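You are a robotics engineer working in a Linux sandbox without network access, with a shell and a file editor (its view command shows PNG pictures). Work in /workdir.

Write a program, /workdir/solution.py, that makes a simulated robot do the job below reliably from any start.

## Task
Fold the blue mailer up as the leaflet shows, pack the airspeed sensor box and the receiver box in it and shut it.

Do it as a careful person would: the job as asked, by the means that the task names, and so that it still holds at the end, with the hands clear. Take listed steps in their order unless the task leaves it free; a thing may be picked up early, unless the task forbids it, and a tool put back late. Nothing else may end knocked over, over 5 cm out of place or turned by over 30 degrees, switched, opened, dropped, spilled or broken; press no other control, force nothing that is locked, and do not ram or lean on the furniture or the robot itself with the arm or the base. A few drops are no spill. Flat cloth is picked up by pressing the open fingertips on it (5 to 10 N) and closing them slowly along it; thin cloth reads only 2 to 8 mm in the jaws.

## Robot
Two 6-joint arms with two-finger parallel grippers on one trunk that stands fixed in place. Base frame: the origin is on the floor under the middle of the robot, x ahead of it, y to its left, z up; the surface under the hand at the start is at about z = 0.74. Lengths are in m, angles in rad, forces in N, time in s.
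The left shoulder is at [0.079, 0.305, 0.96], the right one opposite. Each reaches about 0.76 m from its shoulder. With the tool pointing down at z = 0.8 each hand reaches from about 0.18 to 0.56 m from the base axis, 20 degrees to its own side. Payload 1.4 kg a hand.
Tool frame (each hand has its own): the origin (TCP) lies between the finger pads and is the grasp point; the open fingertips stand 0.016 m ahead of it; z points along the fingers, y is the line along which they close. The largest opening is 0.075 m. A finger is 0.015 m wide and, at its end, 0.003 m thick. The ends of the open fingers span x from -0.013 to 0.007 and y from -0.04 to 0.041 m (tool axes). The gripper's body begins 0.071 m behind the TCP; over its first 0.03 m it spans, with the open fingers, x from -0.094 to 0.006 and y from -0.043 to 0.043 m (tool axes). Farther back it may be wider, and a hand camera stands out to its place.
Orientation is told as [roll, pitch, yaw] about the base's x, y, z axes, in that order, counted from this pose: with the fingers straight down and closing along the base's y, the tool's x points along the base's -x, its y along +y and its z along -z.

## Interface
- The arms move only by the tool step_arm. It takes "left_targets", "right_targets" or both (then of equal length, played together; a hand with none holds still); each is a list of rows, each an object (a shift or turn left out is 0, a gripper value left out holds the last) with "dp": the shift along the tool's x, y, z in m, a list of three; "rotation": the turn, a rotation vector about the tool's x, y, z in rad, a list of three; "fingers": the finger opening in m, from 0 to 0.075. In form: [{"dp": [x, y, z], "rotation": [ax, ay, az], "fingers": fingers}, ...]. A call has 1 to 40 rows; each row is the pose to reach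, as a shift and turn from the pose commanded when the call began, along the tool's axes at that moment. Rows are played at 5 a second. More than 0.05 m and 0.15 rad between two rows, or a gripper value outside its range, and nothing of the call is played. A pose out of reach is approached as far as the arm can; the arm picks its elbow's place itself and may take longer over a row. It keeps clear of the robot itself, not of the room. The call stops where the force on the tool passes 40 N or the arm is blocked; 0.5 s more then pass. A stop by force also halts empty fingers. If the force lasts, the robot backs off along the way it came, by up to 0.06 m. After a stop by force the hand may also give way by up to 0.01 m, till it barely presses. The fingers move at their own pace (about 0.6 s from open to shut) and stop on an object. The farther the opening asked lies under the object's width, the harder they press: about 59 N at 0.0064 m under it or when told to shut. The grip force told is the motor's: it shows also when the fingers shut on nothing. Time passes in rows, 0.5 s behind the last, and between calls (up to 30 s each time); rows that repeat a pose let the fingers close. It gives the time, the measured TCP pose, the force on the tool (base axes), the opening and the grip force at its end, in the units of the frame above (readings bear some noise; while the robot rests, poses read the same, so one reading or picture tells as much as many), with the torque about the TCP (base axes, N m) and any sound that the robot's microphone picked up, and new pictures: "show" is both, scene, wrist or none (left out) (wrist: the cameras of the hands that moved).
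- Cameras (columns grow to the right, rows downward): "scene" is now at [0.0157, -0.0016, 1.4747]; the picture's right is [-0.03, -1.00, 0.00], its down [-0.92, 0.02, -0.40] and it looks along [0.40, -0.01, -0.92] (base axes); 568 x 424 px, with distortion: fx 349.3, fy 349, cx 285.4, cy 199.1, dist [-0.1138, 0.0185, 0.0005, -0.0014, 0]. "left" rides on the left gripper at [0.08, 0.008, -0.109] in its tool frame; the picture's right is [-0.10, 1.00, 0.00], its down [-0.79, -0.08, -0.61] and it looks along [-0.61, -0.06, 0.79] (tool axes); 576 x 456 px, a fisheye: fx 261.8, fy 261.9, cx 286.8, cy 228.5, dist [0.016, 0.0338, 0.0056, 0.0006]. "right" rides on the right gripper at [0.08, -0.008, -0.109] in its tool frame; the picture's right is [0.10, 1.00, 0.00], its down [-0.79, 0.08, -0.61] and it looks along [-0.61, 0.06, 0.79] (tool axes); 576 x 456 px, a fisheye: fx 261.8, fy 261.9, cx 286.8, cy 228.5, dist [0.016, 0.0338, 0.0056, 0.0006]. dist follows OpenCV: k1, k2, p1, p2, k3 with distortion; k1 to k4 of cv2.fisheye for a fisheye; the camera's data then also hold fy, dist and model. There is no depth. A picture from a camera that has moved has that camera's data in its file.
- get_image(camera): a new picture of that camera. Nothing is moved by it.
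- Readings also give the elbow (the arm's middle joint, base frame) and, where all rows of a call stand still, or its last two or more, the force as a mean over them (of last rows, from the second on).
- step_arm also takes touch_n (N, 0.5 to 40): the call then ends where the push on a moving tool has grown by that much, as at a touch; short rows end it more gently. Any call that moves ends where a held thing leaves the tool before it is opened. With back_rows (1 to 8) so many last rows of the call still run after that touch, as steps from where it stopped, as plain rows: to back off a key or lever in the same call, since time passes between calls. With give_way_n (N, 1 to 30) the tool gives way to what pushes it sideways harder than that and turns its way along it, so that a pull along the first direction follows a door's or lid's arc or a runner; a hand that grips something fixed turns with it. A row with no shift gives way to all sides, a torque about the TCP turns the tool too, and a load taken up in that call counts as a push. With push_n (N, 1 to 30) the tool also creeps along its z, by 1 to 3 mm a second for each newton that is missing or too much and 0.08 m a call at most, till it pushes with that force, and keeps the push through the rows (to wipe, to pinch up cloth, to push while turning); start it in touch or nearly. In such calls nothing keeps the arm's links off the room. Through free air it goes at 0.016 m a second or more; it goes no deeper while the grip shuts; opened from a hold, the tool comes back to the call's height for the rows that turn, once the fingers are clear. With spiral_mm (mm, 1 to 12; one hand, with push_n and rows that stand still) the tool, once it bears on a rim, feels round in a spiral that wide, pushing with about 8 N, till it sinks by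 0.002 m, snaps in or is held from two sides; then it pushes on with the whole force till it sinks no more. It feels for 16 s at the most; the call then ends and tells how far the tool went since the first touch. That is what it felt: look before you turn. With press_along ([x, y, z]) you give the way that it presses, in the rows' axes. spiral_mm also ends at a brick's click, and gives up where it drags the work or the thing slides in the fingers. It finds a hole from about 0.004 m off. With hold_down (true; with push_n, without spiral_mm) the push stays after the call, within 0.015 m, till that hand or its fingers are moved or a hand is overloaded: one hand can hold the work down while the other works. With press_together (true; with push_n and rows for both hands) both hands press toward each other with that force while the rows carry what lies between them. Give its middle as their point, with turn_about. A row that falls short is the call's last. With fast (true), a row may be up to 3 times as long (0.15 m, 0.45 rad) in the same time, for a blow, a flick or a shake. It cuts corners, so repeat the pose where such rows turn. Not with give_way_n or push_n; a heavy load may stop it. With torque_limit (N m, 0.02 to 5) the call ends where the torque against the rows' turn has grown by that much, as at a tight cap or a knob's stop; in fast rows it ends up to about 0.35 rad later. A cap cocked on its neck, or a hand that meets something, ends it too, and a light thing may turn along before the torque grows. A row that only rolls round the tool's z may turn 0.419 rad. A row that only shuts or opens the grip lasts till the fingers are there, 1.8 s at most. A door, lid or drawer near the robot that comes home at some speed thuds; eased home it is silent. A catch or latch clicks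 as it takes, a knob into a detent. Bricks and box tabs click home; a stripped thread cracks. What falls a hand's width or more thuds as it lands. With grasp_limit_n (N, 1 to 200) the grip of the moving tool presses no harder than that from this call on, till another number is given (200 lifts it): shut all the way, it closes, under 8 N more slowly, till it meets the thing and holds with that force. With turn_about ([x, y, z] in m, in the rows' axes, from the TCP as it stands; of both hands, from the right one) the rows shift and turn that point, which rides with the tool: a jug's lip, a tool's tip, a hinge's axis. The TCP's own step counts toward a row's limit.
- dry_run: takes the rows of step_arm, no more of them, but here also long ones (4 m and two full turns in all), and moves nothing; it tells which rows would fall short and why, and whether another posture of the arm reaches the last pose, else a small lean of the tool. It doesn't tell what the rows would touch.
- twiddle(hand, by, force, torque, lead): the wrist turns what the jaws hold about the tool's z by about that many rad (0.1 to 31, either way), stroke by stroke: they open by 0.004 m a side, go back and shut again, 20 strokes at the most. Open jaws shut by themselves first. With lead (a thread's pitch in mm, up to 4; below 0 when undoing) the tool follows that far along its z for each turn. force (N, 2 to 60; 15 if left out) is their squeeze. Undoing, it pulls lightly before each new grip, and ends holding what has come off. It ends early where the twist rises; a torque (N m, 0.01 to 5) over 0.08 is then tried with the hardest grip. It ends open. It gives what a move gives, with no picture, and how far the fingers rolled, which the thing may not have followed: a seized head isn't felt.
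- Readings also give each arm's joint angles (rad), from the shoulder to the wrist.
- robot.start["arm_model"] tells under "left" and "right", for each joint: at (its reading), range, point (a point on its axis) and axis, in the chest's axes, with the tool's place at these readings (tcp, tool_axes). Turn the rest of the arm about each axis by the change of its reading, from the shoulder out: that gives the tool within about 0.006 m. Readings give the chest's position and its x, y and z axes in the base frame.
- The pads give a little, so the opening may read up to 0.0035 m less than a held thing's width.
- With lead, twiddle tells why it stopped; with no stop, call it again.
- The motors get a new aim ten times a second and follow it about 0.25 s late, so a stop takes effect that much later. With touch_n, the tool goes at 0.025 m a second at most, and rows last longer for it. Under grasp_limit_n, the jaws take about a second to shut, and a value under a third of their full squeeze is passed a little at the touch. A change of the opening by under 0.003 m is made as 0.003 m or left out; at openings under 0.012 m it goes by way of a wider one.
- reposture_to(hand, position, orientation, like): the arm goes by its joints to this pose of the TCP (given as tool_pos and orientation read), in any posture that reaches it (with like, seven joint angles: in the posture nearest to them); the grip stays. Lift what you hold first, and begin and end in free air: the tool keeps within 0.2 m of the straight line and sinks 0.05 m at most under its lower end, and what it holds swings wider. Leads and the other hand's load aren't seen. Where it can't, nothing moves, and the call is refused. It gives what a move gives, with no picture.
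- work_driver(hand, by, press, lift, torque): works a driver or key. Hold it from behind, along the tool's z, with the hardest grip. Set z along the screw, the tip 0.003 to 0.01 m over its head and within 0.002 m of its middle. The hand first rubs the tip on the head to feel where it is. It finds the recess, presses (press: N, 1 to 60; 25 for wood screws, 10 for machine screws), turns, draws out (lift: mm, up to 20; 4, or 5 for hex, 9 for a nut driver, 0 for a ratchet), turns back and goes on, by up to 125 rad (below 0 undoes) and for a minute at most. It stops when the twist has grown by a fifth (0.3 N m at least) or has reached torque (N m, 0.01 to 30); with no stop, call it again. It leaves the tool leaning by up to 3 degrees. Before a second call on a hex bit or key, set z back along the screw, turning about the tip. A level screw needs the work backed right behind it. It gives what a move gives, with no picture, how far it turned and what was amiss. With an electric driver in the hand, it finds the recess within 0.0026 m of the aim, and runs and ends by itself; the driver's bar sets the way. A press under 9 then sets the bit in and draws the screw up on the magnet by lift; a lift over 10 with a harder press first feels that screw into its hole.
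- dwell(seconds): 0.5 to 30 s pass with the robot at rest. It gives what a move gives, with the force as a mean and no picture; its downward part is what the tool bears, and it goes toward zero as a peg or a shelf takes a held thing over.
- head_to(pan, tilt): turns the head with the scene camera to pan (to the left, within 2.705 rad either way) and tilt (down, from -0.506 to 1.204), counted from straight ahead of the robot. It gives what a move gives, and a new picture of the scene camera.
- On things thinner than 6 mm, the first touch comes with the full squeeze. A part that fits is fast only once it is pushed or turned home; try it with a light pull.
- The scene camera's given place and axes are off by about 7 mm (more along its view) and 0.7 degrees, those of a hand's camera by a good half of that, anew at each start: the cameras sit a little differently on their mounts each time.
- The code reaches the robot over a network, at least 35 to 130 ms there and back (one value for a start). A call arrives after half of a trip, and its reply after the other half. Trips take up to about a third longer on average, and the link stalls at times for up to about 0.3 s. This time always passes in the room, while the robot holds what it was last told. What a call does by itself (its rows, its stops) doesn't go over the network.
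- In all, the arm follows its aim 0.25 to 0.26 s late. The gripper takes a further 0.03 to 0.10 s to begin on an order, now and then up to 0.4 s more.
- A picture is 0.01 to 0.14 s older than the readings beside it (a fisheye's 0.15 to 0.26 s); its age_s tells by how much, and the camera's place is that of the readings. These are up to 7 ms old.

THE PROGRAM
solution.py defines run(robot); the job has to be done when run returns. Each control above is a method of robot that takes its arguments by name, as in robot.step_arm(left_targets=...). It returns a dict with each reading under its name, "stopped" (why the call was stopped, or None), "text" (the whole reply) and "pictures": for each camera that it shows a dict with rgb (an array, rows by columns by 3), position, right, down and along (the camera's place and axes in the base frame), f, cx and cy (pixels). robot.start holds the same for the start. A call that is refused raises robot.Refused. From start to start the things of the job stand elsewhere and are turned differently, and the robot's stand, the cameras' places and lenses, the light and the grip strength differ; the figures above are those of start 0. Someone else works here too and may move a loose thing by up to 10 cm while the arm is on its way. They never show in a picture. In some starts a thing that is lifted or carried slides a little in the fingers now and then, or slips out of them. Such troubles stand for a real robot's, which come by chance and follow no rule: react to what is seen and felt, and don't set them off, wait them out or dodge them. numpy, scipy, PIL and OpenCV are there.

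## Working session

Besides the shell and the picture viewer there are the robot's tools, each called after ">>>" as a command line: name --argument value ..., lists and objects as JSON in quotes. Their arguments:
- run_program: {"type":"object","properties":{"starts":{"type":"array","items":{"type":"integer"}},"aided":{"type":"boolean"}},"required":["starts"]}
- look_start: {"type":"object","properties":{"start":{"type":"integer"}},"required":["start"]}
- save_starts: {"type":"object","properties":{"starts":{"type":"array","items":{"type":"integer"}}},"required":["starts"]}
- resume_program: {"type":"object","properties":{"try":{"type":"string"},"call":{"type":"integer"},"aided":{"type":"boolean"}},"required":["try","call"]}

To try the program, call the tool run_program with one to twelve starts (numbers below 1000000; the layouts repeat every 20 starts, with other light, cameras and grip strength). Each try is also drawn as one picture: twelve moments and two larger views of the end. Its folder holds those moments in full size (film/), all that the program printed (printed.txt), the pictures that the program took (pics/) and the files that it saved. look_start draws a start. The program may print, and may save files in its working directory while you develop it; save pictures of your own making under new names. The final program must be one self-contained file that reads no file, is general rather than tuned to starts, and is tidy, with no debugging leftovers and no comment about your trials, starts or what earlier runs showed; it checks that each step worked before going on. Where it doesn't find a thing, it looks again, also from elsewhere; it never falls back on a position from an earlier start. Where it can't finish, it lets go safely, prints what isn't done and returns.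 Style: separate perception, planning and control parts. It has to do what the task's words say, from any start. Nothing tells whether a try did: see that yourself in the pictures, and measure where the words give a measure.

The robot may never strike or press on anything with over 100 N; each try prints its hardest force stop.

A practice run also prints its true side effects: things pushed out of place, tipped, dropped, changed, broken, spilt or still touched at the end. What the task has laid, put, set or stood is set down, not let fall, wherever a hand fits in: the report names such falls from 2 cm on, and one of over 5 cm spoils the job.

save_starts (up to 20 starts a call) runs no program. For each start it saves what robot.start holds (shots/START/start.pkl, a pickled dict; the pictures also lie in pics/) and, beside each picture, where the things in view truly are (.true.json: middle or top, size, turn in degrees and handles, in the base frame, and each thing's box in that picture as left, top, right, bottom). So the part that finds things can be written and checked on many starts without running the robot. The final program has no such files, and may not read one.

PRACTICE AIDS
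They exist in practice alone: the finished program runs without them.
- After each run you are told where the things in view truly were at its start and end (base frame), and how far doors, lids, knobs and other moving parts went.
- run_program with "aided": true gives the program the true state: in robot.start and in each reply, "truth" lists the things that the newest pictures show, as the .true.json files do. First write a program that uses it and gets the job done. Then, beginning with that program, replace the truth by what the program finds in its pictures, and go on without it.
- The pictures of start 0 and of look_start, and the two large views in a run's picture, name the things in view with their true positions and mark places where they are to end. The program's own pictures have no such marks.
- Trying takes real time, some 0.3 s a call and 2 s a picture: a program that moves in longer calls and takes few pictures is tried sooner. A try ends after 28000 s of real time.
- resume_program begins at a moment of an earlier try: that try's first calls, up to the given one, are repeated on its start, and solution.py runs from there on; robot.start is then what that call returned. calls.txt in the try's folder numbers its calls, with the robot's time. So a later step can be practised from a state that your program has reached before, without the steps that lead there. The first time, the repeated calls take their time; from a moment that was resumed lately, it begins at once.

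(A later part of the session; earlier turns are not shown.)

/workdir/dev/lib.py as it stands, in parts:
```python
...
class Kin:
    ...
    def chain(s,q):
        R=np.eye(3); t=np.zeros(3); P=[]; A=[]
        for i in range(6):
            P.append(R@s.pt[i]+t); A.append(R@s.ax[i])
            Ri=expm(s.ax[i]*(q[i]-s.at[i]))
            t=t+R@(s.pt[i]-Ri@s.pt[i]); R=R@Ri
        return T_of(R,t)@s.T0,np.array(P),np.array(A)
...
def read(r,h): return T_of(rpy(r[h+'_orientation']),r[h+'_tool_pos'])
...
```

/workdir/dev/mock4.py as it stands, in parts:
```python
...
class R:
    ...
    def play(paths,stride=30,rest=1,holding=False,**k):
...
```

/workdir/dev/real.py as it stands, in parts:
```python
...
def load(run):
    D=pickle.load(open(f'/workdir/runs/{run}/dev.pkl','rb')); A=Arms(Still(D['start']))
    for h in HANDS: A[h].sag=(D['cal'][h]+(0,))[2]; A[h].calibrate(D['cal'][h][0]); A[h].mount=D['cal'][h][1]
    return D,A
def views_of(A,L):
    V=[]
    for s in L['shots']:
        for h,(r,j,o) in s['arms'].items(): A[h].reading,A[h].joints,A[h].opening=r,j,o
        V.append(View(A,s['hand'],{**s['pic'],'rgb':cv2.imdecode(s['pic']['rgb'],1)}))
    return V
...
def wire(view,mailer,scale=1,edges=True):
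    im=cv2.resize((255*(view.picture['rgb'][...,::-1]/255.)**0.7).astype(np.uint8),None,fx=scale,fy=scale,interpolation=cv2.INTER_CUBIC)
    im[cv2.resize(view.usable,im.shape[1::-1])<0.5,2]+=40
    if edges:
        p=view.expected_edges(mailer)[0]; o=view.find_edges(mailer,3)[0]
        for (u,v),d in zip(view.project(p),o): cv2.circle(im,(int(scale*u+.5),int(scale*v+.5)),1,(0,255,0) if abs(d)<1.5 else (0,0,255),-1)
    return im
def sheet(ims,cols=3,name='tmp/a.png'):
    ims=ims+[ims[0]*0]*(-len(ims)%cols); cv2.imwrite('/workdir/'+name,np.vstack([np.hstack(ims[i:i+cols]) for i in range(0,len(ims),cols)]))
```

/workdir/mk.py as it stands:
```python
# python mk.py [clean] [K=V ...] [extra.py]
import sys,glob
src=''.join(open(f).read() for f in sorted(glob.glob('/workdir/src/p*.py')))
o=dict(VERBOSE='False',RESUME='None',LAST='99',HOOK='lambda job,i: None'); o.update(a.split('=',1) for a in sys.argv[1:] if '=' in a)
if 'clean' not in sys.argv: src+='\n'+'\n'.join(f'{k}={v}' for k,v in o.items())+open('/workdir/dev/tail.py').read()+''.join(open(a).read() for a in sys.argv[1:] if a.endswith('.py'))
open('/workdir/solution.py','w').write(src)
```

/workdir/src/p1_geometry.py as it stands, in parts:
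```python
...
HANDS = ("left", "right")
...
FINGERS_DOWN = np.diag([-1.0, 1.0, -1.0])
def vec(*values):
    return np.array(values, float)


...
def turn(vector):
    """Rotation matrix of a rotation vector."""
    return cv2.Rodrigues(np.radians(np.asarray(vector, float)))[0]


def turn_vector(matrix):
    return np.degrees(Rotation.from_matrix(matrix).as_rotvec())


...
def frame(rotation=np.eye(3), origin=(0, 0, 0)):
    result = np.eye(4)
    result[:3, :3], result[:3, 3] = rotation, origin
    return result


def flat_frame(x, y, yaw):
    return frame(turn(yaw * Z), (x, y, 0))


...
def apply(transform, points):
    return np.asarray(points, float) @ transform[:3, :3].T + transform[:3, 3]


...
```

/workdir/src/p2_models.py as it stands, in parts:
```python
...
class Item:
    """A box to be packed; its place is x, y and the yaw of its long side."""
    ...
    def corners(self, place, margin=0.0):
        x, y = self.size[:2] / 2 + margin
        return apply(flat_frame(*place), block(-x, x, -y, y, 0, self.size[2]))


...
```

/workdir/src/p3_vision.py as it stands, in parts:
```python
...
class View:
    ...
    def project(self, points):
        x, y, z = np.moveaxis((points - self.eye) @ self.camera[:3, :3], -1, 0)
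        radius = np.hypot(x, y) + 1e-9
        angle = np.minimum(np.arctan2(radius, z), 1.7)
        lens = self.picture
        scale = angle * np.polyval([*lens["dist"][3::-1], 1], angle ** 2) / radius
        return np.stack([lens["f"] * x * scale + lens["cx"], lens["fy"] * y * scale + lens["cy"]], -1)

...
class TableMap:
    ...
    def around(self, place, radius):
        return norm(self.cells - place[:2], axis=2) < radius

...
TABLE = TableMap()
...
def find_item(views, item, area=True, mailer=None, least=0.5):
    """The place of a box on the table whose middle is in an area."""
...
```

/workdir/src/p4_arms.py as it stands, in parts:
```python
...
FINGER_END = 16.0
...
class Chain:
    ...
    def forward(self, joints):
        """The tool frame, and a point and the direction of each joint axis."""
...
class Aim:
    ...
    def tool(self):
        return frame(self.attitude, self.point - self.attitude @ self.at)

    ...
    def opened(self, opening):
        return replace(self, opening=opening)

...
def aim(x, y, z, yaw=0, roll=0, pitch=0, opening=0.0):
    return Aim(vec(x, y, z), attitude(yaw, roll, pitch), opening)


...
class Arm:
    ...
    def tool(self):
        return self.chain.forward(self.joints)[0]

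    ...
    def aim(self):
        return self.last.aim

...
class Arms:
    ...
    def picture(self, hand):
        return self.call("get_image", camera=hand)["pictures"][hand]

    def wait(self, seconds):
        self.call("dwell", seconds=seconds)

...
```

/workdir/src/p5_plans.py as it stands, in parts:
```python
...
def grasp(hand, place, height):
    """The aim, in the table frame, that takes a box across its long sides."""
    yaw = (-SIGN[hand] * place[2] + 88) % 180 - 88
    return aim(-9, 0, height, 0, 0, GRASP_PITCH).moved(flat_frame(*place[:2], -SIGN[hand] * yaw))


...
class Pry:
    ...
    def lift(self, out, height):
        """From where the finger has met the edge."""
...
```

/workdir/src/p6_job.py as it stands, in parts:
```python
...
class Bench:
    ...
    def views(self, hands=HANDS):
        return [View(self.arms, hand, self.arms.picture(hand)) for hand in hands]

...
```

```bash
cd /workdir; ls runs | grep ^106 | tr '\n' ' '; cat dev/tr.py; cat dev/show.py; cat > tmp/t3.py <<'EOF'
exec(open('/workdir/dev/real.py').read())
D,A=load(sys.argv[1])
for L in D['looks']:
    if int(sys.argv[2])<=L['n']<=int(sys.argv[3]):
        t=L['truth'].get('receiver box')
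        print(L['n'],L['step'],[s['hand'][0] for s in L['shots']],'items',[None if p is None else p.round().tolist() for p in L['items']],'true',t and (t['centre'],t['yaw']),{h[0]:apply(L['tool'][h],FINGER_END*Z).round().tolist() for h in HANDS})
EOF
python tmp/t3.py 106_start27 360 395
```

```text
106_start27 106_start28 106_start29 106_start30 106_start31 106_start32 106_start33 106_start34 106_start35 106_start36 106_start37 106_start38 # python dev/tr.py 078_start0 [from] [to]
import pickle,sys,numpy as np,glob
np.set_printoptions(precision=0,suppress=True,linewidth=220,formatter={'float':lambda x:f'{x:.0f}'})
D=pickle.load(open(glob.glob(f'/workdir/runs/{sys.argv[1]}')[0]+'/dev.pkl','rb')); a=int(sys.argv[2]) if len(sys.argv)>2 else 0; b=int(sys.argv[3]) if len(sys.argv)>3 else 9999
def ab(n): return {'front':'F','back':'B','lid':'L','tuck':'T'}.get(n) or n[0]+{'outer':'O','top':'P','inner':'I','back ear':'BE','front ear':'FE','wing':'W'}[n.split(' ',1)[1]]
K={};P=None;st=''
for t in D['trace']:
    ch={k:v for k,v in t['ang'].items() if abs(v-K.get(k,0))>=1}; K.update(ch); mv=t['place'] is not None and (P is None or np.abs(t['place']-P).max()>.8)
    if mv: P=t['place']
    if a<=t['n']<=b:
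        if t['step']!=st: st=t['step']; print('--',st)
        print(t['n'],f"t{t['time']:.0f}",' '.join(f"{h[0]}{v[0]} m{v[1]}"+(f" f{v[2]}" if np.abs(v[2]).max()>.5 else '')+(f" F{v[5]}" if len(v)>5 and np.abs(v[5]-v[2]).max()>1.5 else '')+f" w{v[3]:.0f}"+(f" g{v[4]:.0f}" if np.isscalar(v[4]) and v[3]>1 and v[4]>1.5 else '') for h,v in t['hands'].items()),'|',f'({P[0]:.0f} {P[1]:.0f} {P[2]:.1f})' if mv else '',f"tilt{t['tilt']:.0f}" if t['tilt'] else '',' '.join(f'{ab(k)}={v:.0f}' for k,v in ch.items()))
# python dev/show.py run n1,n2 [truth|result|none] [scale] [cols]
exec(open('/workdir/dev/real.py').read())
D,A=load(sys.argv[1]); ns=list(map(int,sys.argv[2].split(','))); mode=(sys.argv+['truth'])[3]; sc=float((sys.argv+['1','1'])[4]) if len(sys.argv)>4 else 1; ims=[]
for L in D['looks']:
    if L['n'] in ns:
        m=truth_of(D,L)[0] if mode=='truth' else Mailer(*L.get('result',L['prior']))
        for v in views_of(A,L): im=wire(v,m,sc,mode!='none'); cv2.putText(im,f"{L['n']} {v.arm.hand}",(5,20),0,.6,(0,255,255)); ims.append(im)
sheet(ims,int(sys.argv[5]) if len(sys.argv)>5 else min(3,len(ims)))
362 pack white ['l', 'r'] items [[411.0, 49.0, -2.0], [668.0, -114.0, 167.0]] true ([0.667, -0.115, 0.749], 167.0) {'l': [463.0, 208.0, 141.0], 'r': [451.0, -173.0, 143.0]}
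365 pack white ['l', 'r', 'l', 'r'] items [[411.0, 49.0, -2.0], [668.0, -114.0, 167.0]] true ([0.667, -0.115, 0.749], 167.0) {'l': [340.0, 186.0, 139.0], 'r': [330.0, -144.0, 140.0]}
368 pack yellow ['r'] items [[411.0, 49.0, -2.0], None] true ([0.667, -0.115, 0.749], 167.0) {'l': [339.0, 186.0, 139.0], 'r': [654.0, -113.0, 57.0]}
375 pack yellow ['l', 'r'] items [[411.0, 49.0, -2.0], [620.0, -116.0, -18.0]] true ([0.667, -0.115, 0.749], 167.0) {'l': [461.0, 210.0, 142.0], 'r': [449.0, -170.0, 143.0]}
378 pack yellow ['l', 'r', 'l', 'r'] items [[411.0, 49.0, -2.0], [620.0, -116.0, -18.0]] true ([0.667, -0.115, 0.749], 167.0) {'l': [339.0, 188.0, 138.0], 'r': [328.0, -142.0, 140.0]}
381 pack yellow ['l', 'r'] items [[411.0, 49.0, -2.0], [620.0, -116.0, -18.0]] true ([0.667, -0.115, 0.749], 167.0) {'l': [331.0, 133.0, 164.0], 'r': [324.0, -87.0, 165.0]}
384 pack yellow ['l', 'r'] items [[411.0, 49.0, -2.0], [620.0, -116.0, -18.0]] true ([0.667, -0.115, 0.749], 167.0) {'l': [391.0, 292.0, 169.0], 'r': [374.0, -249.0, 170.0]}
387 pack yellow ['l', 'r'] items [[411.0, 49.0, -2.0], [620.0, -116.0, -18.0]] true ([0.667, -0.115, 0.749], 167.0) {'l': [482.0, 298.0, 150.0], 'r': [464.0, -261.0, 150.0]}
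390 pack yellow ['l', 'r'] items [[411.0, 49.0, -2.0], [620.0, -116.0, -18.0]] true ([0.667, -0.115, 0.749], 167.0) {'l': [350.0, 272.0, 190.0], 'r': [334.0, -227.0, 191.0]}
393 pack yellow ['l', 'r'] items [[411.0, 49.0, -2.0], [620.0, -116.0, -18.0]] true ([0.667, -0.115, 0.749], 167.0) {'l': [338.0, 187.0, 140.0], 'r': [327.0, -142.0, 141.0]}
```

```bash
cd /workdir; python tmp/t3.py 106_start29 375 412; python dev/tr.py 106_start29 380 396 | cut -c1-200
```

```text
377 pack white ['l', 'r'] items [[416.0, -21.0, 4.0], [572.0, -236.0, 104.0]] true ([0.572, -0.236, 0.749], -75.0) {'l': [447.0, 148.0, 143.0], 'r': [470.0, -232.0, 144.0]}
380 pack white ['l', 'r', 'l', 'r'] items [[416.0, -21.0, 4.0], [572.0, -236.0, 104.0]] true ([0.572, -0.236, 0.749], -75.0) {'l': [326.0, 116.0, 139.0], 'r': [348.0, -214.0, 139.0]}
383 pack yellow ['r'] items [[416.0, -21.0, 4.0], None] true ([0.572, -0.236, 0.749], -75.0) {'l': [326.0, 116.0, 139.0], 'r': [572.0, -227.0, 79.0]}
385 pack yellow ['r'] items [[416.0, -21.0, 4.0], None] true ([0.535, -0.158, 0.749], -74.0) {'l': [326.0, 116.0, 139.0], 'r': [571.0, -228.0, 6.0]}
393 pack yellow ['l', 'r'] items [[416.0, -21.0, 4.0], [537.0, -160.0, 106.0]] true ([0.535, -0.158, 0.749], -74.0) {'l': [445.0, 148.0, 144.0], 'r': [469.0, -231.0, 143.0]}
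396 pack yellow ['l', 'r', 'l', 'r'] items [[416.0, -21.0, 4.0], [537.0, -160.0, 106.0]] true ([0.535, -0.158, 0.749], -74.0) {'l': [326.0, 116.0, 140.0], 'r': [348.0, -215.0, 140.0]}
399 shift_mailer ['l'] items [[416.0, -21.0, 4.0], [537.0, -160.0, 106.0]] true ([0.535, -0.158, 0.749], -74.0) {'l': [307.0, -7.0, 100.0], 'r': [288.0, -312.0, 187.0]}
408 shift_mailer ['l', 'r'] items [[416.0, -21.0, 4.0], [537.0, -160.0, 106.0]] true ([0.535, -0.158, 0.749], -74.0) {'l': [461.0, 146.0, 143.0], 'r': [460.0, -235.0, 143.0]}
411 shift_mailer ['l', 'r', 'l', 'r'] items [[416.0, -21.0, 4.0], [537.0, -160.0, 106.0]] true ([0.535, -0.158, 0.749], -74.0) {'l': [339.0, 120.0, 141.0], 'r': [340.0, -210.0, 140.0]}
-- pack yellow
381 t863 r[552 -287 95] m[-2 1 2] w75 |   
382 t867 r[570 -227 75] m[2 1 4] w75 | (413 -37 9.4)  
384 t870 r[572 -228 5] m[-1 -0 1] w62 |   
386 t872 r[571 -228 6] m[-1 0 -1] w75 |   
387 t874 r[565 -209 46] m[-1 -1 -1] w75 |   
388 t875 r[560 -189 86] m[-2 -2 -2] w75 |   
389 t876 r[560 -189 110] m[-1 -0 -2] w75 |   
390 t881 l[326 115 140] m[-0 0 -1] w75 r[347 -215 140] m[-2 -0 -1] w75 | (328 -75 -37.6)  L=1 B=91
391 t884 l[446 148 142] m[-1 1 2] w75 r[470 -232 142] m[-0 1 1] w75 |   
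394 t888 l[326 115 140] m[0 1 0] w75 r[347 -215 140] m[1 -1 -0] w75 |   
```

```bash
cd /workdir; python dev/tr.py 106_start27 365 372 | cut -c1-200; cat > tmp/t4.py <<'EOF'
exec(open('/workdir/dev/real.py').read())
ims=[]
for run,n in (('106_start27',368),('106_start29',385)):
    D,A=load(run); L=[L for L in D['looks'] if L['n']==n][0]; v=views_of(A,L)[0]
    ims.append(wire(v,None,1,False)); c=cv2.resize(np.uint8(D['clear'][::-1,::-1])*255,(576,456),interpolation=0); ims.append(cv2.cvtColor(c,cv2.COLOR_GRAY2BGR))
sheet(ims,2)
EOF
python tmp/t4.py
```

```text
-- pack yellow
366 t818 r[525 -233 95] m[-1 -0 1] w75 |   B=89
367 t821 r[659 -112 75] m[-5 -1 -18] F[-1 -0 3] w75 |   
369 t822 r[639 -107 115] m[-1 -0 -2] w75 |   
370 t824 r[619 -103 155] m[0 1 -4] w75 |   
371 t824 r[619 -103 155] m[0 1 -4] w75 |   
372 t828 l[338 188 140] m[-0 1 -2] w73 r[328 -142 140] m[-7 -2 -7] F[0 -0 2] w75 |   
```

View /workdir/tmp/a.png

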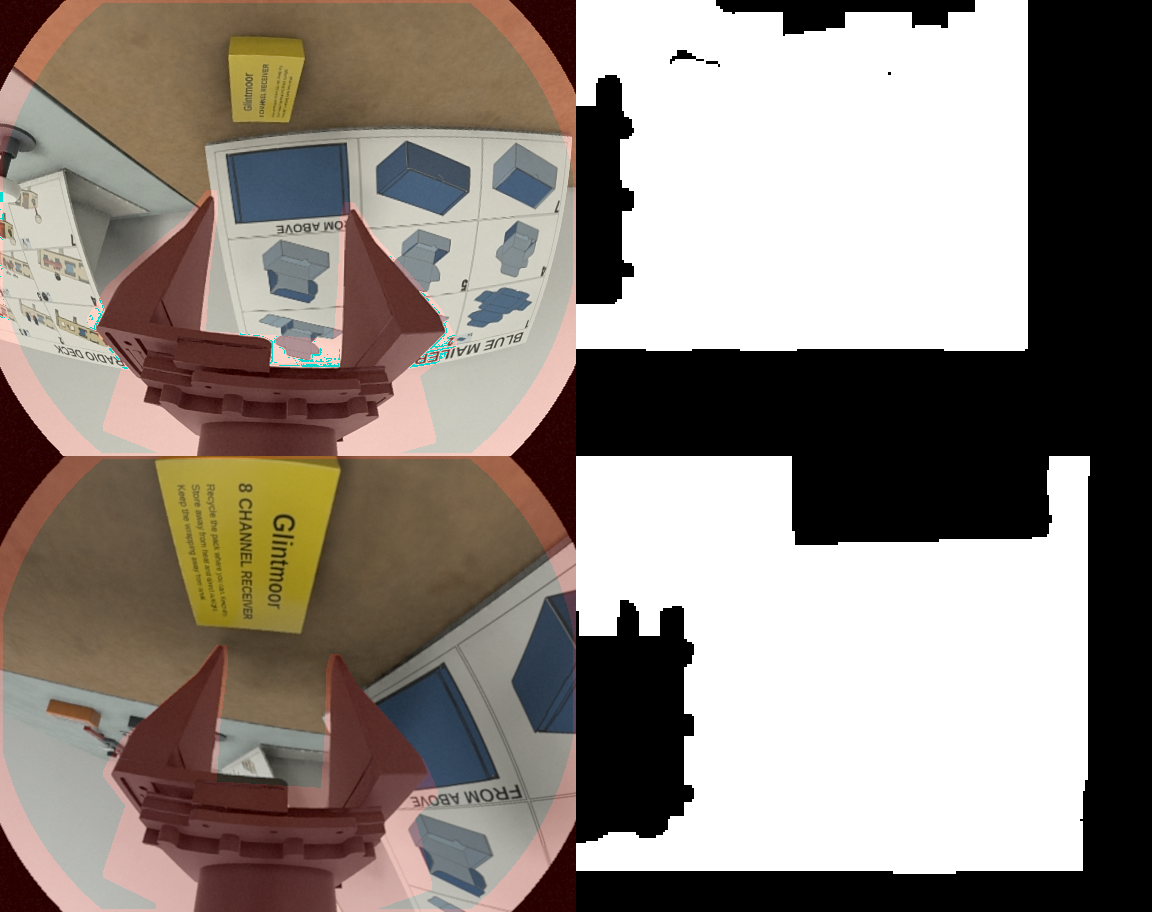

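```bash
cd /workdir; cat > tmp/t4.py <<'EOF'
exec(open('/workdir/dev/real.py').read())
D,A=load('106_start27'); ims=[]
it=Item("receiver box", "yellow", vec(64, 42, 18))
for n in (368,396):
    L=[L for L in D['looks'] if L['n']==n][0]; v=views_of(A,L)[0]; a=A['right']
    print(n,'joints',a.joints,'on_tool',v.on_tool[:3,3],turn_vector(v.on_tool[:3,:3]),'eye',v.eye,'age',v.picture.get('age_s'),'tool',a.tool[:3,3],a.reading[:3,3])
    im=wire(v,None,1,False); cv2.polylines(im,[cv2.convexHull(np.int32(v.project(it.corners(vec(668,-114,167)))))],True,(255,0,255)); ims.append(im)
L=[L for L in D['looks'] if L['n']==365][0]; v=views_of(A,L)[3]; print(v.on_tool[:3,3],turn_vector(v.on_tool[:3,:3]),A['right'].chain.low,A['right'].chain.high)
sheet(ims,2)
EOF
python tmp/t4.py; grep -n -E '^ *(36[5-9]|37[0-3])\b' runs/106_start27/calls.txt | cut -c1-220
```

```text
368 joints [ 19.6  79.6  17.8  53.  103.7  23. ] on_tool [  78.8   -7.7 -110.1] [-30.8 -27.8  81.1] eye [521.4 -96.5 113.7] age 0.198 tool [ 645.1 -112.6   70.5] [ 645.5 -115.9   66.6]
396 joints [ 19.6  78.8  19.8  51.6 104.3  24.1] on_tool [  79.2   -7.8 -110.1] [-30.7 -27.7  81. ] eye [522.3 -94.4 111.8] age 0.225 tool [ 646.2 -112.9   69.6] [ 646.6 -116.1   65.7]
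[  79.7   -7.8 -110.3] [-30.6 -27.7  81. ] [-148.  -88.    2.  -88.    2. -118.] [173. 118. 175.  88. 178. 118.]
365:365 815.6 s get_image
366:366 818.1 s step_arm
367:367 820.7 s step_arm
368:368 820.8 s get_image
369:369 822.3 s step_arm
370:370 823.5 s step_arm
371:371 824.5 s step_arm
372:372 827.9 s step_arm
373:373 830.9 s step_arm
```

View /workdir/tmp/a.png

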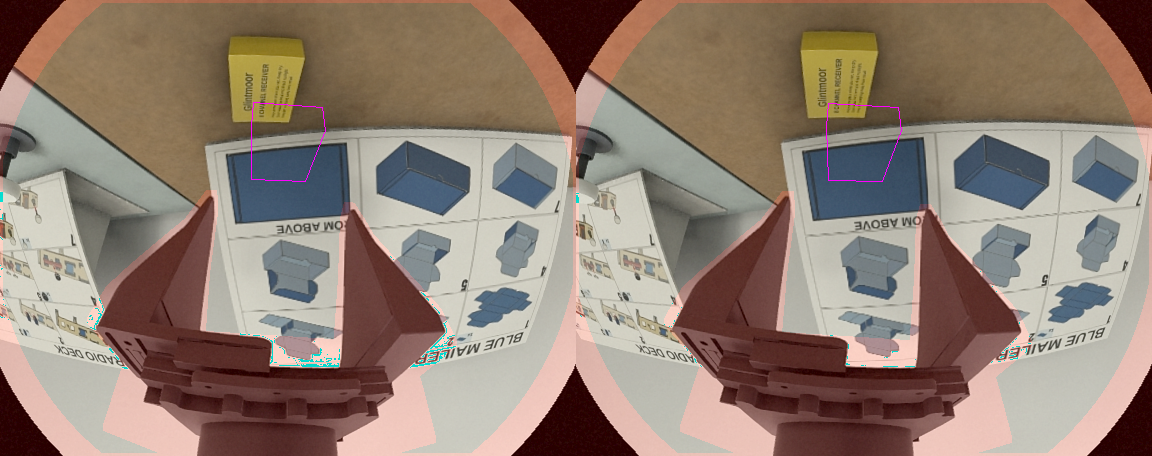

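```bash
cd /workdir; cat > tmp/t4.py <<'EOF'
exec(open('/workdir/dev/real.py').read())
D,A=load('106_start27')
L=[L for L in D['looks'] if L['n']==368][0]; v=views_of(A,L)[0]; a=A['right']
P=apply(flat_frame(668,-114,-13),[(-32,-21,18),(-32,21,18),(32,21,18),(32,-21,18),(-32,-21,0),(-32,21,0)])
px=np.array([(229,55),(304,57),(290,122),(233,122),(229,38),(303,40)],float); C=v.camera.copy()
def f(x):
    v.camera=frame(turn(x[3:])@C[:3,:3],C[:3,3]+x[:3]); v.eye=v.camera[:3,3]; return (v.project(P)-px).ravel()
r=least_squares(f,np.zeros(6)); print(r.x,r.fun)
print(D['cal'])
t=L['truth']['receiver box']; print(t)
for j in ([19.6,79.6,17.8,53,103.7,23],):
    T,p,ax=a.chain.forward(np.array(j)); print(p.round())
for T in D['trace']:
    if 364<T['n']<374: print(T['n'],{h:(x[6][:3,3].round(),turn_vector(x[6][:3,:3]@FINGERS_DOWN).round()) for h,x in T['hands'].items()})
EOF
python tmp/t4.py; ls runs/106_start27 runs/106_start27/film; ls runs/106_start27/pics | tail -5
```

```text
[16.6  3.3 24.6  2.6 -4.9  0.1] [-0.5  0.7  0.5  0.8 -0.6  0.4  0.7  0.4  1.3 -1.3 -1.5 -1. ]
{'left': (array([-0.1, -0.5,  0.2,  0.9,  0.8, -2.4,  0.1, -0.9, -1.6, -0.2, -0.3,  0.2]), array([ 0.4, -0.9,  0.6,  0.1, -0. ,  0.4]), np.float64(-0.024323553345479754)), 'right': (array([-0.1, -0.6,  0.3, -2.1, -0.1,  4.9, -0.1,  0.9, -0.1,  0. , -0.3, -0.2]), array([ 2.8, -3.1,  4.3,  0.1,  0.2, -0.3]), np.float64(1.9455345406869202))}
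{'name': 'receiver box', 'centre': [0.667, -0.115, 0.749], 'size': [0.064, 0.042, 0.018], 'yaw': 167.0, 'tilt': 0, 'foot_top_z': [0.74, 0.758]}
[[  51. -303.  175.]
 [  70. -296.  216.]
 [ 314. -210.  267.]
 [ 550. -126.  296.]
 [ 619. -102.  254.]
 [ 607. -115.  204.]]
366 {'right': (array([ 517., -233.,  110.]), array([ -1., -27.,  -2.]))}
367 {'right': (array([ 645., -113.,   70.]), array([  1., -34., -12.]))}
369 {'right': (array([ 629., -107.,  127.]), array([  1., -34., -12.]))}
370 {'right': (array([ 611., -101.,  165.]), array([  1., -34., -12.]))}
371 {'right': (array([ 611., -101.,  165.]), array([  1., -34., -12.]))}
372 {'left': (array([335., 195., 152.]), array([-19., -19., -44.])), 'right': (array([ 317., -150.,  148.]), array([ 19., -19.,  40.]))}
373 {'left': (array([462., 221., 153.]), array([-45.,   2.,  -3.])), 'right': (array([ 449., -181.,  154.]), array([45.,  1., -1.]))}
runs/106_start27:
calls.txt
dev.pkl
film
film.png
pics
printed.txt
solution.py

runs/106_start27/film:
00_0s.png
01_25s.png
02_49s.png
03_86s.png
04_115s.png
05_147s.png
06_222s.png
07_324s.png
08_459s.png
09_636s.png
10_798s.png
11_959s.png
521_right.png
523_left.json
523_left.png
524_right.json
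524_right.png
```

```bash
cd /workdir; cat > tmp/t5.py <<'EOF'
import sys,glob,pickle,numpy as np
for r in sorted(glob.glob('/workdir/runs/*_start*/dev.pkl')):
    try: D=pickle.load(open(r,'rb'))
    except Exception: continue
    ev=sorted([(L['n'],L['step'],{k:t for k,t in L['truth'].items() if k.endswith(' box')}) for L in D['looks']]+[(t['n'],t['step'],t.get('items',{})) for t in D.get('trace',[])],key=lambda e:e[0])
    grips=[t['n'] for t in D.get('trace',[]) if any(35<v[3]<52 for v in t['hands'].values()) and t['step'].startswith(('pack','set_a'))]; last={}
    for n,step,T in ev:
        for k,t in T.items():
            p=np.r_[1000*np.array(t['centre']),t['yaw']]
            if k in last and np.linalg.norm(p[:2]-last[k][0][:2])>4 and not any(last[k][1]-3<=g<=n+1 for g in grips) and p[2]<750.5: print(r.split('/')[-2],k[:3],last[k][1],n,step,last[k][0].round().tolist(),(p-last[k][0]).round().tolist(),round(np.linalg.norm((p-last[k][0])[:2])))
            last[k]=(p,n)
EOF
python tmp/t5.py
cat > tmp/x.py <<'EOF'

def far_test(job):
    item=job.items[1]; hand='right'; arm=job.arms[hand]; spy=job.arms.robot; true=item.place.copy()
    job.arms.play({hand:[aim(525,-233,95,0,0,27,75)]},rest=0)
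    job.arms.play({hand:[grasp(hand,item.place,75).opened(75)]},rest=3)
    for k in range(4):
        print(k,'miss',arm.miss,'ik',arm.joints,'rough',np.degrees(spy.last['right_joint angles']),'plan',arm.last.joints)
        v=job.views([hand]); print('   seen',find_item(v,item,TABLE.around(true,130),least=.3)-true,v[0].on_tool[:3,3]); job.arms.wait(.5)
    job.arms.play({hand:[grasp(hand,item.place,35).opened(75)]},rest=3,stride=10)
    for k in range(2):
        print(k,'miss',arm.miss,'ik',arm.joints,'rough',np.degrees(spy.last['right_joint angles']),'plan',arm.last.joints)
        v=job.views([hand]); print('   seen',find_item(v,item,TABLE.around(true,130),least=.3)-true,v[0].on_tool[:3,3]); job.arms.wait(.5)
    job.lift(hand,80)
def far(job):
    def far_step(): far_test(job)
    return far_step,
EOF
python mk.py LAST=2 "HOOK=lambda job,i: far(job) if i==1 else None" tmp/x.py
```

```text
078_start0 air 88 89 raise_back_wall [546.0, 131.0, 749.0, 0.0] [10.0, -17.0, 0.0, 0.0] 20
078_start0 air 89 90 raise_back_wall [556.0, 114.0, 749.0, 0.0] [0.0, -14.0, 0.0, 0.0] 14
078_start2 rec 104 105 fold_front_wall [520.0, -154.0, 749.0, 2.0] [28.0, 10.0, 0.0, 9.0] 30
080_start2 rec 225 227 fold_wing left [538.0, -154.0, 749.0, 0.0] [9.0, 4.0, 0.0, 4.0] 10
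081_start0 rec 137 138 fold_ears right [515.0, -366.0, 749.0, -86.0] [1.0, 22.0, 0.0, 1.0] 22
081_start12 air 38 39 arrange [576.0, 113.0, 767.0, 92.0] [4.0, -1.0, -17.0, -1.0] 4
081_start2 rec 146 147 fold_ears right [538.0, -154.0, 749.0, 90.0] [20.0, 1.0, 0.0, -22.0] 20
086_start5 air 61 62 arrange [463.0, 262.0, 749.0, -119.0] [-4.0, 1.0, 1.0, 1.0] 4
087_start11 rec 55 56 arrange [516.0, -346.0, 749.0, -24.0] [-54.0, 3.0, 0.0, 1.0] 54
087_start15 rec 58 59 arrange [533.0, -235.0, 774.0, 0.0] [-4.0, -1.0, -25.0, 0.0] 4
087_start8 rec 286 287 pack yellow [504.0, -264.0, 749.0, 1.0] [87.0, 13.0, 0.0, 1.0] 88
087_start8 rec 287 288 pack yellow [591.0, -251.0, 749.0, 2.0] [12.0, 2.0, 0.0, -2.0] 12
105_start26 rec 372 373 pack yellow [599.0, -231.0, 749.0, 15.0] [-43.0, -34.0, 0.0, 0.0] 55
106_start29 rec 383 384 pack yellow [572.0, -236.0, 749.0, -75.0] [-37.0, 78.0, 0.0, 1.0] 86
106_start30 air 44 45 set_aside white [432.0, 213.0, 749.0, 91.0] [-57.0, -5.0, 0.0, 0.0] 57
106_start32 air 38 39 set_aside white [536.0, 44.0, 749.0, 97.0] [-8.0, 80.0, 0.0, 0.0] 80
```

>>> run_program --starts '[27]'

```text
start 27: the program ran to its end; ended at 79 s after 70 calls; force stops 0; side effects: none; picture: runs/107_start27/film.png
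truly, at the start (base frame, m): blue mailer middle [0.422, 0.048, 0.741], turned -83.0 degrees; airspeed sensor box middle [0.621, 0.273, 0.749], turned 85.0 degrees; blue mailer inside top [0.426, 0.048, 0.743], turned -83.0 degrees; receiver box middle [0.667, -0.115, 0.749], turned 167.0 degrees; clamp bar middle [0.437, -0.515, 0.746], turned -90.0 degrees; battery pack middle [0.457, -0.365, 0.75], turned -86.0 degrees; leading edge strip middle [0.467, 0.475, 0.765], turned 0.0 degrees; spruce stringer middle [0.467, 0.522, 0.758], turned 0.0 degrees; carbon tube middle [0.467, 0.562, 0.759], turned 0.0 degrees; strip holder middle [0.467, 0.48, 0.75], turned -90.0 degrees; trailing edge strip middle [0.467, 0.412, 0.76], turned 0.0 degrees; peg strip middle [0.437, -0.665, 0.749], turned -90.0 degrees; blue mailer left inner wall middle [0.399, 0.241, 0.741], turned to 0.0 degrees (shut 90.0, open 0.0); autopilot middle [0.562, -0.365, 0.748], turned -180.0 degrees; blue mailer left wall top middle [0.403, 0.207, 0.741], turned to 0.0 degrees (shut 90.0, open 0.0); blue mailer left front ear middle [0.322, 0.152, 0.741], turned to -0.0 degrees (shut 90.0, open 0.0)
truly, at the end (base frame, m): blue mailer middle [0.421, 0.048, 0.742], turned -83.0 degrees; airspeed sensor box middle [0.621, 0.273, 0.749], turned 85.0 degrees; blue mailer inside top [0.425, 0.048, 0.743], turned -83.0 degrees; receiver box middle [0.591, -0.18, 0.749], turned 165.0 degrees; blue mailer left front ear middle [0.322, 0.152, 0.742], turned to 0.0 degrees (shut 90.0, open 0.0); blue mailer right front ear middle [0.348, -0.077, 0.742], turned to 0.0 degrees (shut 90.0, open 0.0); blue mailer left wall top middle [0.402, 0.206, 0.742], turned to -0.0 degrees (shut 90.0, open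 0.0); blue mailer right wall top middle [0.439, -0.111, 0.742], turned to -0.0 degrees (shut 90.0, open 0.0); blue mailer left inner wall middle [0.398, 0.24, 0.742], turned to -0.0 degrees (shut 90.0, open 0.0); blue mailer right inner wall middle [0.443, -0.145, 0.742], turned to -0.0 degrees (shut 90.0, open 0.0); blue mailer left outer wall middle [0.406, 0.172, 0.742], turned to 0.0 degrees (shut 90.0, open 0.0); blue mailer right outer wall middle [0.435, -0.077, 0.742], turned to 0.0 degrees (shut 90.0, open 0.0); blue mailer right back ear middle [0.52, -0.057, 0.742], turned to 0.0 degrees (shut 90.0, open 0.0); blue mailer left back ear middle [0.494, 0.172, 0.742], turned to 0.0 degrees (shut 90.0, open 0.0); blue mailer front wall middle [0.334, 0.038, 0.742], turned to -0.0 degrees (shut 90.0, open 0.0); trailing edge strip middle [0.467, 0.412, 0.76], turned 0.0 degrees
truly, parts that move: blue mailer left inner wall turns from 90 (shut) to 0 (open) degrees: 0 at the start, 0 to 0 on the way, -0 at the end; blue mailer left wall top turns from 90 (shut) to 0 (open) degrees: 0 at the start, 0 to 0 on the way, -0 at the end; blue mailer left front ear turns from 90 (shut) to 0 (open) degrees: -0 at the start, -0 to -0 on the way, 0 at the end; blue mailer left outer wall turns from 90 (shut) to 0 (open) degrees: -0 at the start, -0 to -0 on the way, 0 at the end; blue mailer right front ear turns from 90 (shut) to 0 (open) degrees: -0 at the start, -0 to -0 on the way, 0 at the end; blue mailer right inner wall turns from 90 (shut) to 0 (open) degrees: 0 at the start, 0 to 0 on the way, -0 at the end; blue mailer front wall turns from 90 (shut) to 0 (open) degrees: 0 at the start, 0 to 0 on the way, -0 at the end; blue mailer right wall top turns from 90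 (shut) to 0 (open) degrees: 0 at the start, 0 to 0 on the way, -0 at the end
survey @0 (420 47 7) 
0 miss [ 7.7  2.7 19.7] ik [ 19.5  77.4  15.7  52.9 103.4  21.8] rough [ 19.4  77.8   0.   15.   53.2 103.3  21.8] plan [ 19.4  76.9  20.   51.6 103.1  21.6]
   seen [-3.5  0.  -2.2] [  79.3   -7.6 -110. ]
1 miss [ 7.6  2.7 19.3] ik [ 19.4  76.5  17.8  51.7 103.3  21.7] rough [ 19.4  77.8   0.   15.   53.2 103.3  21.8] plan [ 19.4  76.9  20.   51.6 103.1  21.6]
   seen [-2.5  0.  -1.5] [  79.3   -7.3 -110.1]
2 miss [ 7.3  2.9 19. ] ik [ 19.5  77.8  15.1  53.2 103.4  21.8] rough [ 19.4  77.8   0.   15.   53.2 103.3  21.8] plan [ 19.4  76.9  20.   51.6 103.1  21.6]
   seen [-3. -1. -3.] [  79.4   -7.9 -109.9]
3 miss [ 7.4  3.  18.7] ik [ 19.5  78.1  14.4  53.5 103.4  21.8] rough [ 19.4  77.9   0.   15.   53.2 103.3  21.8] plan [ 19.4  76.9  20.   51.6 103.1  21.6]
   seen [-3.5  0.  -1.8] [  79.4   -8.1 -109.9]
0 miss [0.9 1.1 0.7] ik [ 19.5  82.5  17.2  50.  103.4  22.1] rough [ 19.5  81.6   0.   19.1  48.9 103.4  22. ] plan [ 19.4  81.2  20.   48.7 103.1  21.8]
   seen [-72.  -64.   -4.5] [  79.7   -8.1 -110. ]
1 miss [0.9 1.2 0.6] ik [ 19.5  82.2  17.8  49.7 103.4  22. ] rough [ 19.5  81.6   0.   19.2  48.9 103.4  22. ] plan [ 19.4  81.2  20.   48.7 103.1  21.8]
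   seen [-72.  -65.5  -4.5] [  79.8   -7.9 -110.1]
far_step @36 (422 48 7)
```

```bash
cd /workdir; python dev/tr.py 106_start36 224 268 | cut -c1-190; python dev/tr.py 106_start35 240 272 | cut -c1-190
```

```text
-- fold_side left
224 t539 r[424 20 5] m[-6 -5 -4] f[0 0 -22] w0 |   
226 t542 l[407 301 30] m[-1 2 -2] w50 |   
228 t545 l[407 289 0] m[-1 -5 -1] f[0 -10 -4] w51 g4 |   
229 t549 l[407 305 79] m[1 -1 -1] w50 |   lI=16
231 t551 r[424 20 5] m[-2 -2 -0] f[0 0 -13] w0 |   
232 t554 l[413 304 8] m[-2 -1 -1] w0 |   
233 t556 l[414 256 53] m[-1 -1 -0] f[0 -0 1] w0 |   lI=26 lP=8 lO=17
234 t559 l[395 147 109] m[1 1 2] f[0 -1 -0] w70 |   lP=10 lI=30 lO=79
235 t560 l[395 125 93] m[0 0 1] f[0 -1 -1] w61 |   lP=14 lI=38 lO=91 lBE=96
236 t561 l[395 118 75] m[0 -2 4] f[0 -1 -1] w55 |   lP=32 lI=45
237 t562 l[395 120 58] m[0 -3 5] f[0 -1 -2] w47 |   lP=50 lI=51
238 t563 l[395 128 44] m[1 -4 5] f[0 -1 -2] w36 |   lP=74 lI=54
239 t564 l[395 135 36] m[1 -4 5] f[0 -1 -2] w26 g2 |   lFE=94 lP=79 lI=68 lO=90 lBE=92
240 t567 l[395 147 17] m[1 -3 0] f[0 0 -3] w26 |   lFE=90 lI=82 lP=80 lBE=89
241 t569 r[422 24 25] m[-2 1 -1] w0 l[395 153 17] m[0 -4 -3] f[0 0 -3] w40 | (416 73 0.3)  lI=74 lO=88 lP=78 rFE=92
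242 t572 l[395 153 17] m[-2 1 -2] w8 g39 | (414 67 0.4)  lO=90 lI=110 lP=70
243 t574 l[395 155 36] m[-1 1 -1] w14 | (414 72 0.1) tilt6 lI=106 rO=3
244 t576 l[395 155 36] m[-4 5 -1] w8 g57 | (411 74 0.3) tilt5 lI=110 rFE=80 rO=1
245 t577 l[395 155 36] m[-3 5 -1] w9 g8 |  tilt5 
246 t579 l[395 155 36] m[-11 6 -11] f[0 0 -8] F[0 -0 -4] w9 g10 | (405 74 0.5) tilt6 rFE=81
247 t580 l[395 155 36] m[-13 5 -14] f[0 0 -11] F[0 -0 -6] w9 g6 | (403 74 0.5) tilt5 
248 t582 l[395 155 36] m[-20 8 -20] f[0 0 -14] F[1 -0 -7] w9 g7 | (399 76 0.5) tilt1 
249 t583 l[395 155 16] m[-8 4 -1] w9 g6 | (408 71 -0.4)  
250 t585 l[395 155 36] m[-2 1 -1] w13 | (411 72 -0.9) tilt8 lI=107
251 t587 l[395 155 36] m[-4 3 -0] w8 g56 | (411 72 0.7) tilt8 lI=111 rFE=76 F=84
252 t589 l[395 155 36] m[-4 4 -0] w9 g10 |  tilt8 
253 t591 l[395 155 36] m[-15 6 -18] f[0 0 -14] F[0 0 -7] w9 g10 | (404 73 0.3) tilt1 rFE=81
254 t592 l[395 155 18] m[-6 3 -0] w9 g9 | (411 71 -0.1) tilt1 
255 t594 l[395 155 36] m[-0 2 -1] w14 | (415 73 -0.1) tilt6 lI=107 lP=67
256 t596 l[395 155 36] m[-0 2 -1] w8 g57 | (416 71 0.4) tilt6 lI=110 lP=70 rFE=77
257 t598 l[395 155 36] m[-0 2 -1] w9 g6 |  tilt6 
258 t600 l[395 155 36] m[-10 5 -8] f[0 0 -8] F[1 -0 -5] w9 g6 | (407 73 0.5) tilt7 rFE=81
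259 t601 l[395 155 36] m[-13 5 -13] f[0 0 -11] F[0 -0 -7] w9 g6 | (406 73 0.5) tilt3 
260 t603 l[395 155 36] m[-17 6 -18] f[0 0 -14] F[1 -0 -7] w9 g6 | (403 75 0.4)  
261 t604 l[395 155 36] m[-18 7 -18] f[0 0 -17] F[1 -0 -10] w9 g7 |   
262 t605 l[395 155 36] m[-18 7 -18] f[0 0 -20] F[1 -0 -13] w9 g6 |   
263 t608 l[395 155 18] m[-5 2 1] w9 g7 | (413 70 -0.1) tilt1 
264 t610 r[422 20 3] m[-4 -3 -2] f[0 0 -22] w0 |   
265 t612 l[395 155 18] m[-4 2 1] w30 |   lI=100 lP=67
266 t613 l[395 155 95] m[-0 -0 1] w30 |   lI=66 lP=45 lO=52
267 t616 l[344 230 140] m[-2 1 -0] w74 |   
268 t619 r[422 20 108] m[-2 1 1] w0 |   
-- fold_side left
241 t578 l[399 242 0] m[0 -6 -1] f[1 -10 -4] w51 g4 |   
242 t582 l[398 258 79] m[-1 -0 -1] w50 |   lI=14
244 t584 r[427 -25 5] m[-3 -2 0] f[0 0 -13] w0 |   
245 t586 l[405 257 8] m[0 0 0] w0 |   
246 t589 l[407 209 53] m[-0 -1 -2] f[0 -0 1] w0 |   lI=24 lP=8 lO=16
247 t591 l[393 99 109] m[0 -0 2] f[0 -1 -0] w70 |   lP=9 lI=27 lO=81
248 t592 l[395 77 93] m[0 1 -0] f[0 -1 -1] w61 |   lP=16 lI=37 lO=91
249 t594 l[395 71 75] m[1 -1 3] f[0 -1 -1] w55 |   lP=39 lI=39 lBE=95
250 t595 l[395 72 58] m[1 -4 4] f[0 -1 -2] w47 |   lP=61 lFE=98 lI=41
251 t596 l[394 80 44] m[2 -4 5] f[0 -1 -2] w35 |   lP=85
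252 t597 l[394 88 36] m[2 -5 5] f[0 -1 -2] w26 g2 |   lFE=95 lP=87 lI=58
253 t600 l[393 100 17] m[1 -3 -3] f[0 0 -3] F[-0 1 -1] w28 |   lFE=90 lI=70 lO=89 lP=91 lBE=90
254 t602 r[425 -23 25] m[-0 -0 -1] w0 l[393 106 17] m[-1 -3 -6] f[0 0 -3] F[-0 1 -0] w40 | (416 30 2.0)  lI=62 rFE=90
255 t605 l[393 106 17] m[-2 2 -2] w8 g33 | (418 21 2.4) tilt1 lI=110 lP=70 rBE=94 rO=1
256 t607 l[393 108 36] m[0 -0 -1] w14 | (417 23 2.0) tilt6 lI=104 rO=3
257 t609 l[393 108 36] m[-3 3 -2] w8 g52 | (415 23 2.6) tilt6 lI=108 lP=72 rFE=78 rO=1
258 t611 l[393 108 36] m[-3 3 -2] w9 g9 |  tilt6 
259 t612 l[393 108 36] m[-10 6 -12] f[0 0 -8] F[0 -0 -4] w9 g9 | (409 26 2.8) tilt7 lO=90 lI=107 lP=73 rFE=81
260 t614 l[393 108 36] m[-13 7 -17] f[0 0 -11] F[0 -0 -5] w9 g5 | (408 27 2.8) tilt4 
261 t615 l[393 108 36] m[-18 10 -23] f[0 0 -14] F[1 -0 -6] w9 g6 | (404 30 2.6)  rBE=91
262 t617 l[393 108 13] m[-4 2 1] w9 g5 | (417 23 2.4) tilt1 lP=74
263 t619 l[393 108 36] m[0 0 -1] w14 |   lI=104
264 t621 l[393 108 36] m[1 -0 -0] w8 g52 | (418 20 2.6)  lI=106
265 t622 l[393 108 36] m[1 -0 -0] w9 g11 |   
266 t625 l[393 108 36] m[-1 1 -3] f[0 0 -14] w9 g11 |   lP=77 lI=103
267 t626 l[393 108 36] m[-2 1 -4] f[0 0 -17] F[-0 0 -15] w9 g11 |   lI=100 lP=80 B=87 F=87
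268 t628 l[393 108 32] m[0 0 1] w9 g11 |   
269 t630 l[393 108 32] m[1 -0 1] w30 |   
270 t631 l[393 108 95] m[0 1 -1] w30 |   
271 t634 l[339 180 140] m[-1 -0 -1] w75 |   
272 t636 r[425 -23 130] m[1 1 -0] w0 |   
```

```bash
cd /workdir; cat > tmp/t6.py <<'EOF'
import sys,glob,pickle,numpy as np
for r in [f for p in sys.argv[1].split(',') for f in sorted(glob.glob(f'/workdir/runs/{p}_start*/dev.pkl'))]:
    D=pickle.load(open(r,'rb')); out=[]
    for side in ('left','right'):
        T=[t for t in D['trace'] if t['step']=='fold_side '+side and side in t['hands'] and abs(t['hands'][side][0][2]-36)<.01 and t['hands'][side][3]<16]
        s=''
        for t in T[:14]:
            v=t['hands'][side]
            if v[3]>11: s+=f" |T{t['tilt']:.0f}"
            elif v[2][2]<-1: s+=f" {-v[2][2]:.0f}:{v[1][2]:.0f}"
        out.append(s)
    print(r.split('/')[-2],'L',out[0],'   R',out[1])
EOF
python tmp/t6.py 090,105,106; grep -n "shifted(0, 0, 7)" runs/08[3-9]_start*/solution.py | awk -F/ '{print $2}' | cut -c1-3 | uniq | head -3
```

```text
090_start13 L  |T4 8:-14 11:-18 |T0 14:-3    R  |T0 8:0
090_start16 L  |T0 8:-2 11:-4 14:-6 17:-10 20:-15 23:-19 |T0 14:-2 17:-6    R  |T0 8:-2
090_start18 L  |T0 8:-2 11:-3 14:-4    R  |T0 8:-1
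090_start9 L  |T0 8:-1 11:-3 14:-5    R  |T0 8:-1
105_start19 L     R 
105_start20 L     R 
105_start21 L  |T0 8:-2 11:-2 14:-4    R  |T0 8:1
105_start22 L  |T0 8:-1 11:-3 14:-4    R  |T0 8:-3
105_start23 L     R 
105_start24 L  |T0 8:-1 11:-2 14:-3 17:-4    R  |T1 8:-1 11:-2 14:-3
105_start25 L     R 
105_start26 L  |T5 8:-13 11:-17 14:-20 |T0 14:-3    R  |T0 8:-0
106_start27 L  |T6 8:-12 11:-16 14:-22 |T0 14:-3 17:-4 20:-5    R  |T0 8:-1
106_start28 L  |T0 8:-0 11:-1 14:-2    R  |T0 8:-1
106_start29 L  |T6 8:-12 11:-18 14:-21 |T0 14:-4 17:-5    R  |T0 8:-2
106_start30 L  |T0 8:-2 11:-4 14:-7    R  |T0 8:-1 11:-4
106_start31 L  |T6 8:-12 11:-21 |T0 14:-5 17:-7    R  |T0 8:-1
106_start32 L  |T0 8:-2 11:-3 14:-4    R  |T0 8:0
106_start33 L  |T0 8:-2 11:-3 14:-5    R  |T0 8:-3
106_start34 L  |T0 8:-2 11:-3 14:-5    R  |T0 8:-1
106_start35 L  |T6 8:-12 11:-17 14:-23 |T0 14:-3 17:-4    R  |T0 8:-2
106_start36 L  |T6 8:-11 11:-14 14:-20 |T8 14:-18 |T6 8:-8    R 
106_start37 L  |T0 8:-2 11:-4 14:-5    R  |T0 8:-1
106_start38 L  |T0 8:-2 11:-3 14:-5    R  |T0 8:-2
087
088
089
```

```bash
cd /workdir; python dev/tr.py 106_start36 280 315 | cut -c1-170
```

```text
-- fold_side left
281 t639 r[419 24 5] m[-3 -1 -0] f[0 0 -13] w0 |   
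282 t645 l[394 143 70] m[-3 3 -4] f[-0 -1 -2] w48 |   lP=47 lI=69 lO=63 lBE=105
283 t647 l[394 124 58] m[-3 2 1] f[-0 -1 -2] w46 g4 |   lP=30 lI=86 lO=82 B=86
285 t650 l[394 131 44] m[-3 -1 -1] f[-0 -1 -2] w36 |   lFE=89 lI=98 lP=40 lO=86 lBE=89 B=84
286 t651 l[394 139 36] m[-3 -2 -1] f[-0 -1 -2] w27 |   lI=106 lO=88 lP=47
287 t654 l[394 151 17] m[-3 -1 -4] f[0 0 -3] F[-0 0 -1] w26 |   lI=111 lO=89 lP=53
288 t656 r[419 27 25] m[-6 -4 -6] w0 l[394 157 17] m[-4 -1 -6] f[0 0 -3] F[-0 1 -0] w40 | (411 80 -1.4)  lI=103 lO=88 rBE=90 lP=48
289 t659 l[394 157 17] m[-2 2 -4] F[-0 -0 2] w9 g33 | (414 71 -0.8) tilt2 lFE=90 lO=90 lI=121 lP=58 lBE=90
290 t660 l[394 159 36] m[-2 2 -2] w14 | (413 75 -1.0) tilt6 lI=119 lP=57 rO=3 rP=1
291 t662 l[394 159 36] m[-4 7 -4] w9 g57 | (414 79 -0.1) tilt4 lP=61 rFE=72 rO=1
292 t664 l[394 159 36] m[-4 7 -3] w9 g9 |  tilt4 
293 t665 l[394 159 36] m[-15 8 -13] f[0 0 -8] F[1 -1 -3] w9 g8 | (401 79 -0.3) tilt5 rFE=81
294 t667 l[394 159 36] m[-18 9 -17] f[0 0 -11] F[1 -1 -5] w9 g9 | (399 79 -0.3) tilt5 
295 t668 l[394 159 36] m[-20 9 -21] f[0 0 -14] F[1 -0 -6] w9 g9 | (397 80 -0.1) tilt4 
296 t670 l[394 159 15] m[-5 3 -3] w9 g8 | (412 76 -0.6) tilt1 
297 t672 l[394 159 36] m[1 2 -3] w14 | (417 76 -0.9) tilt6 lI=117 lP=57 rO=2
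298 t674 l[394 159 36] m[-1 5 -3] w8 g57 | (418 78 0.5) tilt5 lP=62 rFE=69 rO=1
299 t675 l[394 159 36] m[-1 5 -4] w9 g9 | (418 77 0.3) tilt4 rFE=71
300 t677 l[394 159 36] m[-18 8 -19] f[0 0 -14] F[1 -0 -7] w9 g9 | (401 79 -0.1) tilt4 rFE=81
301 t679 l[394 159 17] m[-3 3 -2] w9 g9 | (416 74 -0.6) tilt1 lI=119
302 t681 l[394 159 36] m[-0 2 -2] w13 | (417 75 -0.7) tilt6 lP=57 rO=2
303 t683 l[394 159 36] m[-1 5 -2] w8 g57 | (418 77 0.3) tilt5 lP=61 rFE=69 rO=1
304 t685 l[394 159 36] m[-0 5 -2] w9 g9 |  tilt5 
305 t686 l[394 159 36] m[-10 5 -12] f[0 0 -8] F[0 -0 -4] w9 g9 | (409 77 0.3) tilt6 rFE=76
306 t688 l[394 159 36] m[-12 5 -15] f[0 0 -11] F[0 -0 -5] w9 g9 | (408 77 0.1) tilt6 rFE=81
307 t689 l[394 159 36] m[-19 8 -21] f[0 0 -14] F[1 -0 -6] w9 g6 | (402 79 -0.3) tilt1 
308 t691 l[394 159 15] m[-4 4 -1] w9 g6 | (414 74 -0.8)  
309 t694 r[419 23 3] m[-8 -7 -2] f[0 0 -22] w0 |   
310 t695 l[394 159 15] m[-4 2 -2] w30 |   lI=112 lP=56
311 t696 l[394 159 95] m[1 1 1] w30 |   lI=70 lP=28 B=83 lO=52 lBE=89
312 t699 l[344 234 140] m[-1 -0 -1] w75 |   
314 t703 r[419 23 108] m[-1 -3 -5] w0 |   
315 t706 l[344 234 140] m[-1 -0 -0] w75 r[344 -96 140] m[-4 -2 -2] w75 | (415 74 -1.0)  B=84
```

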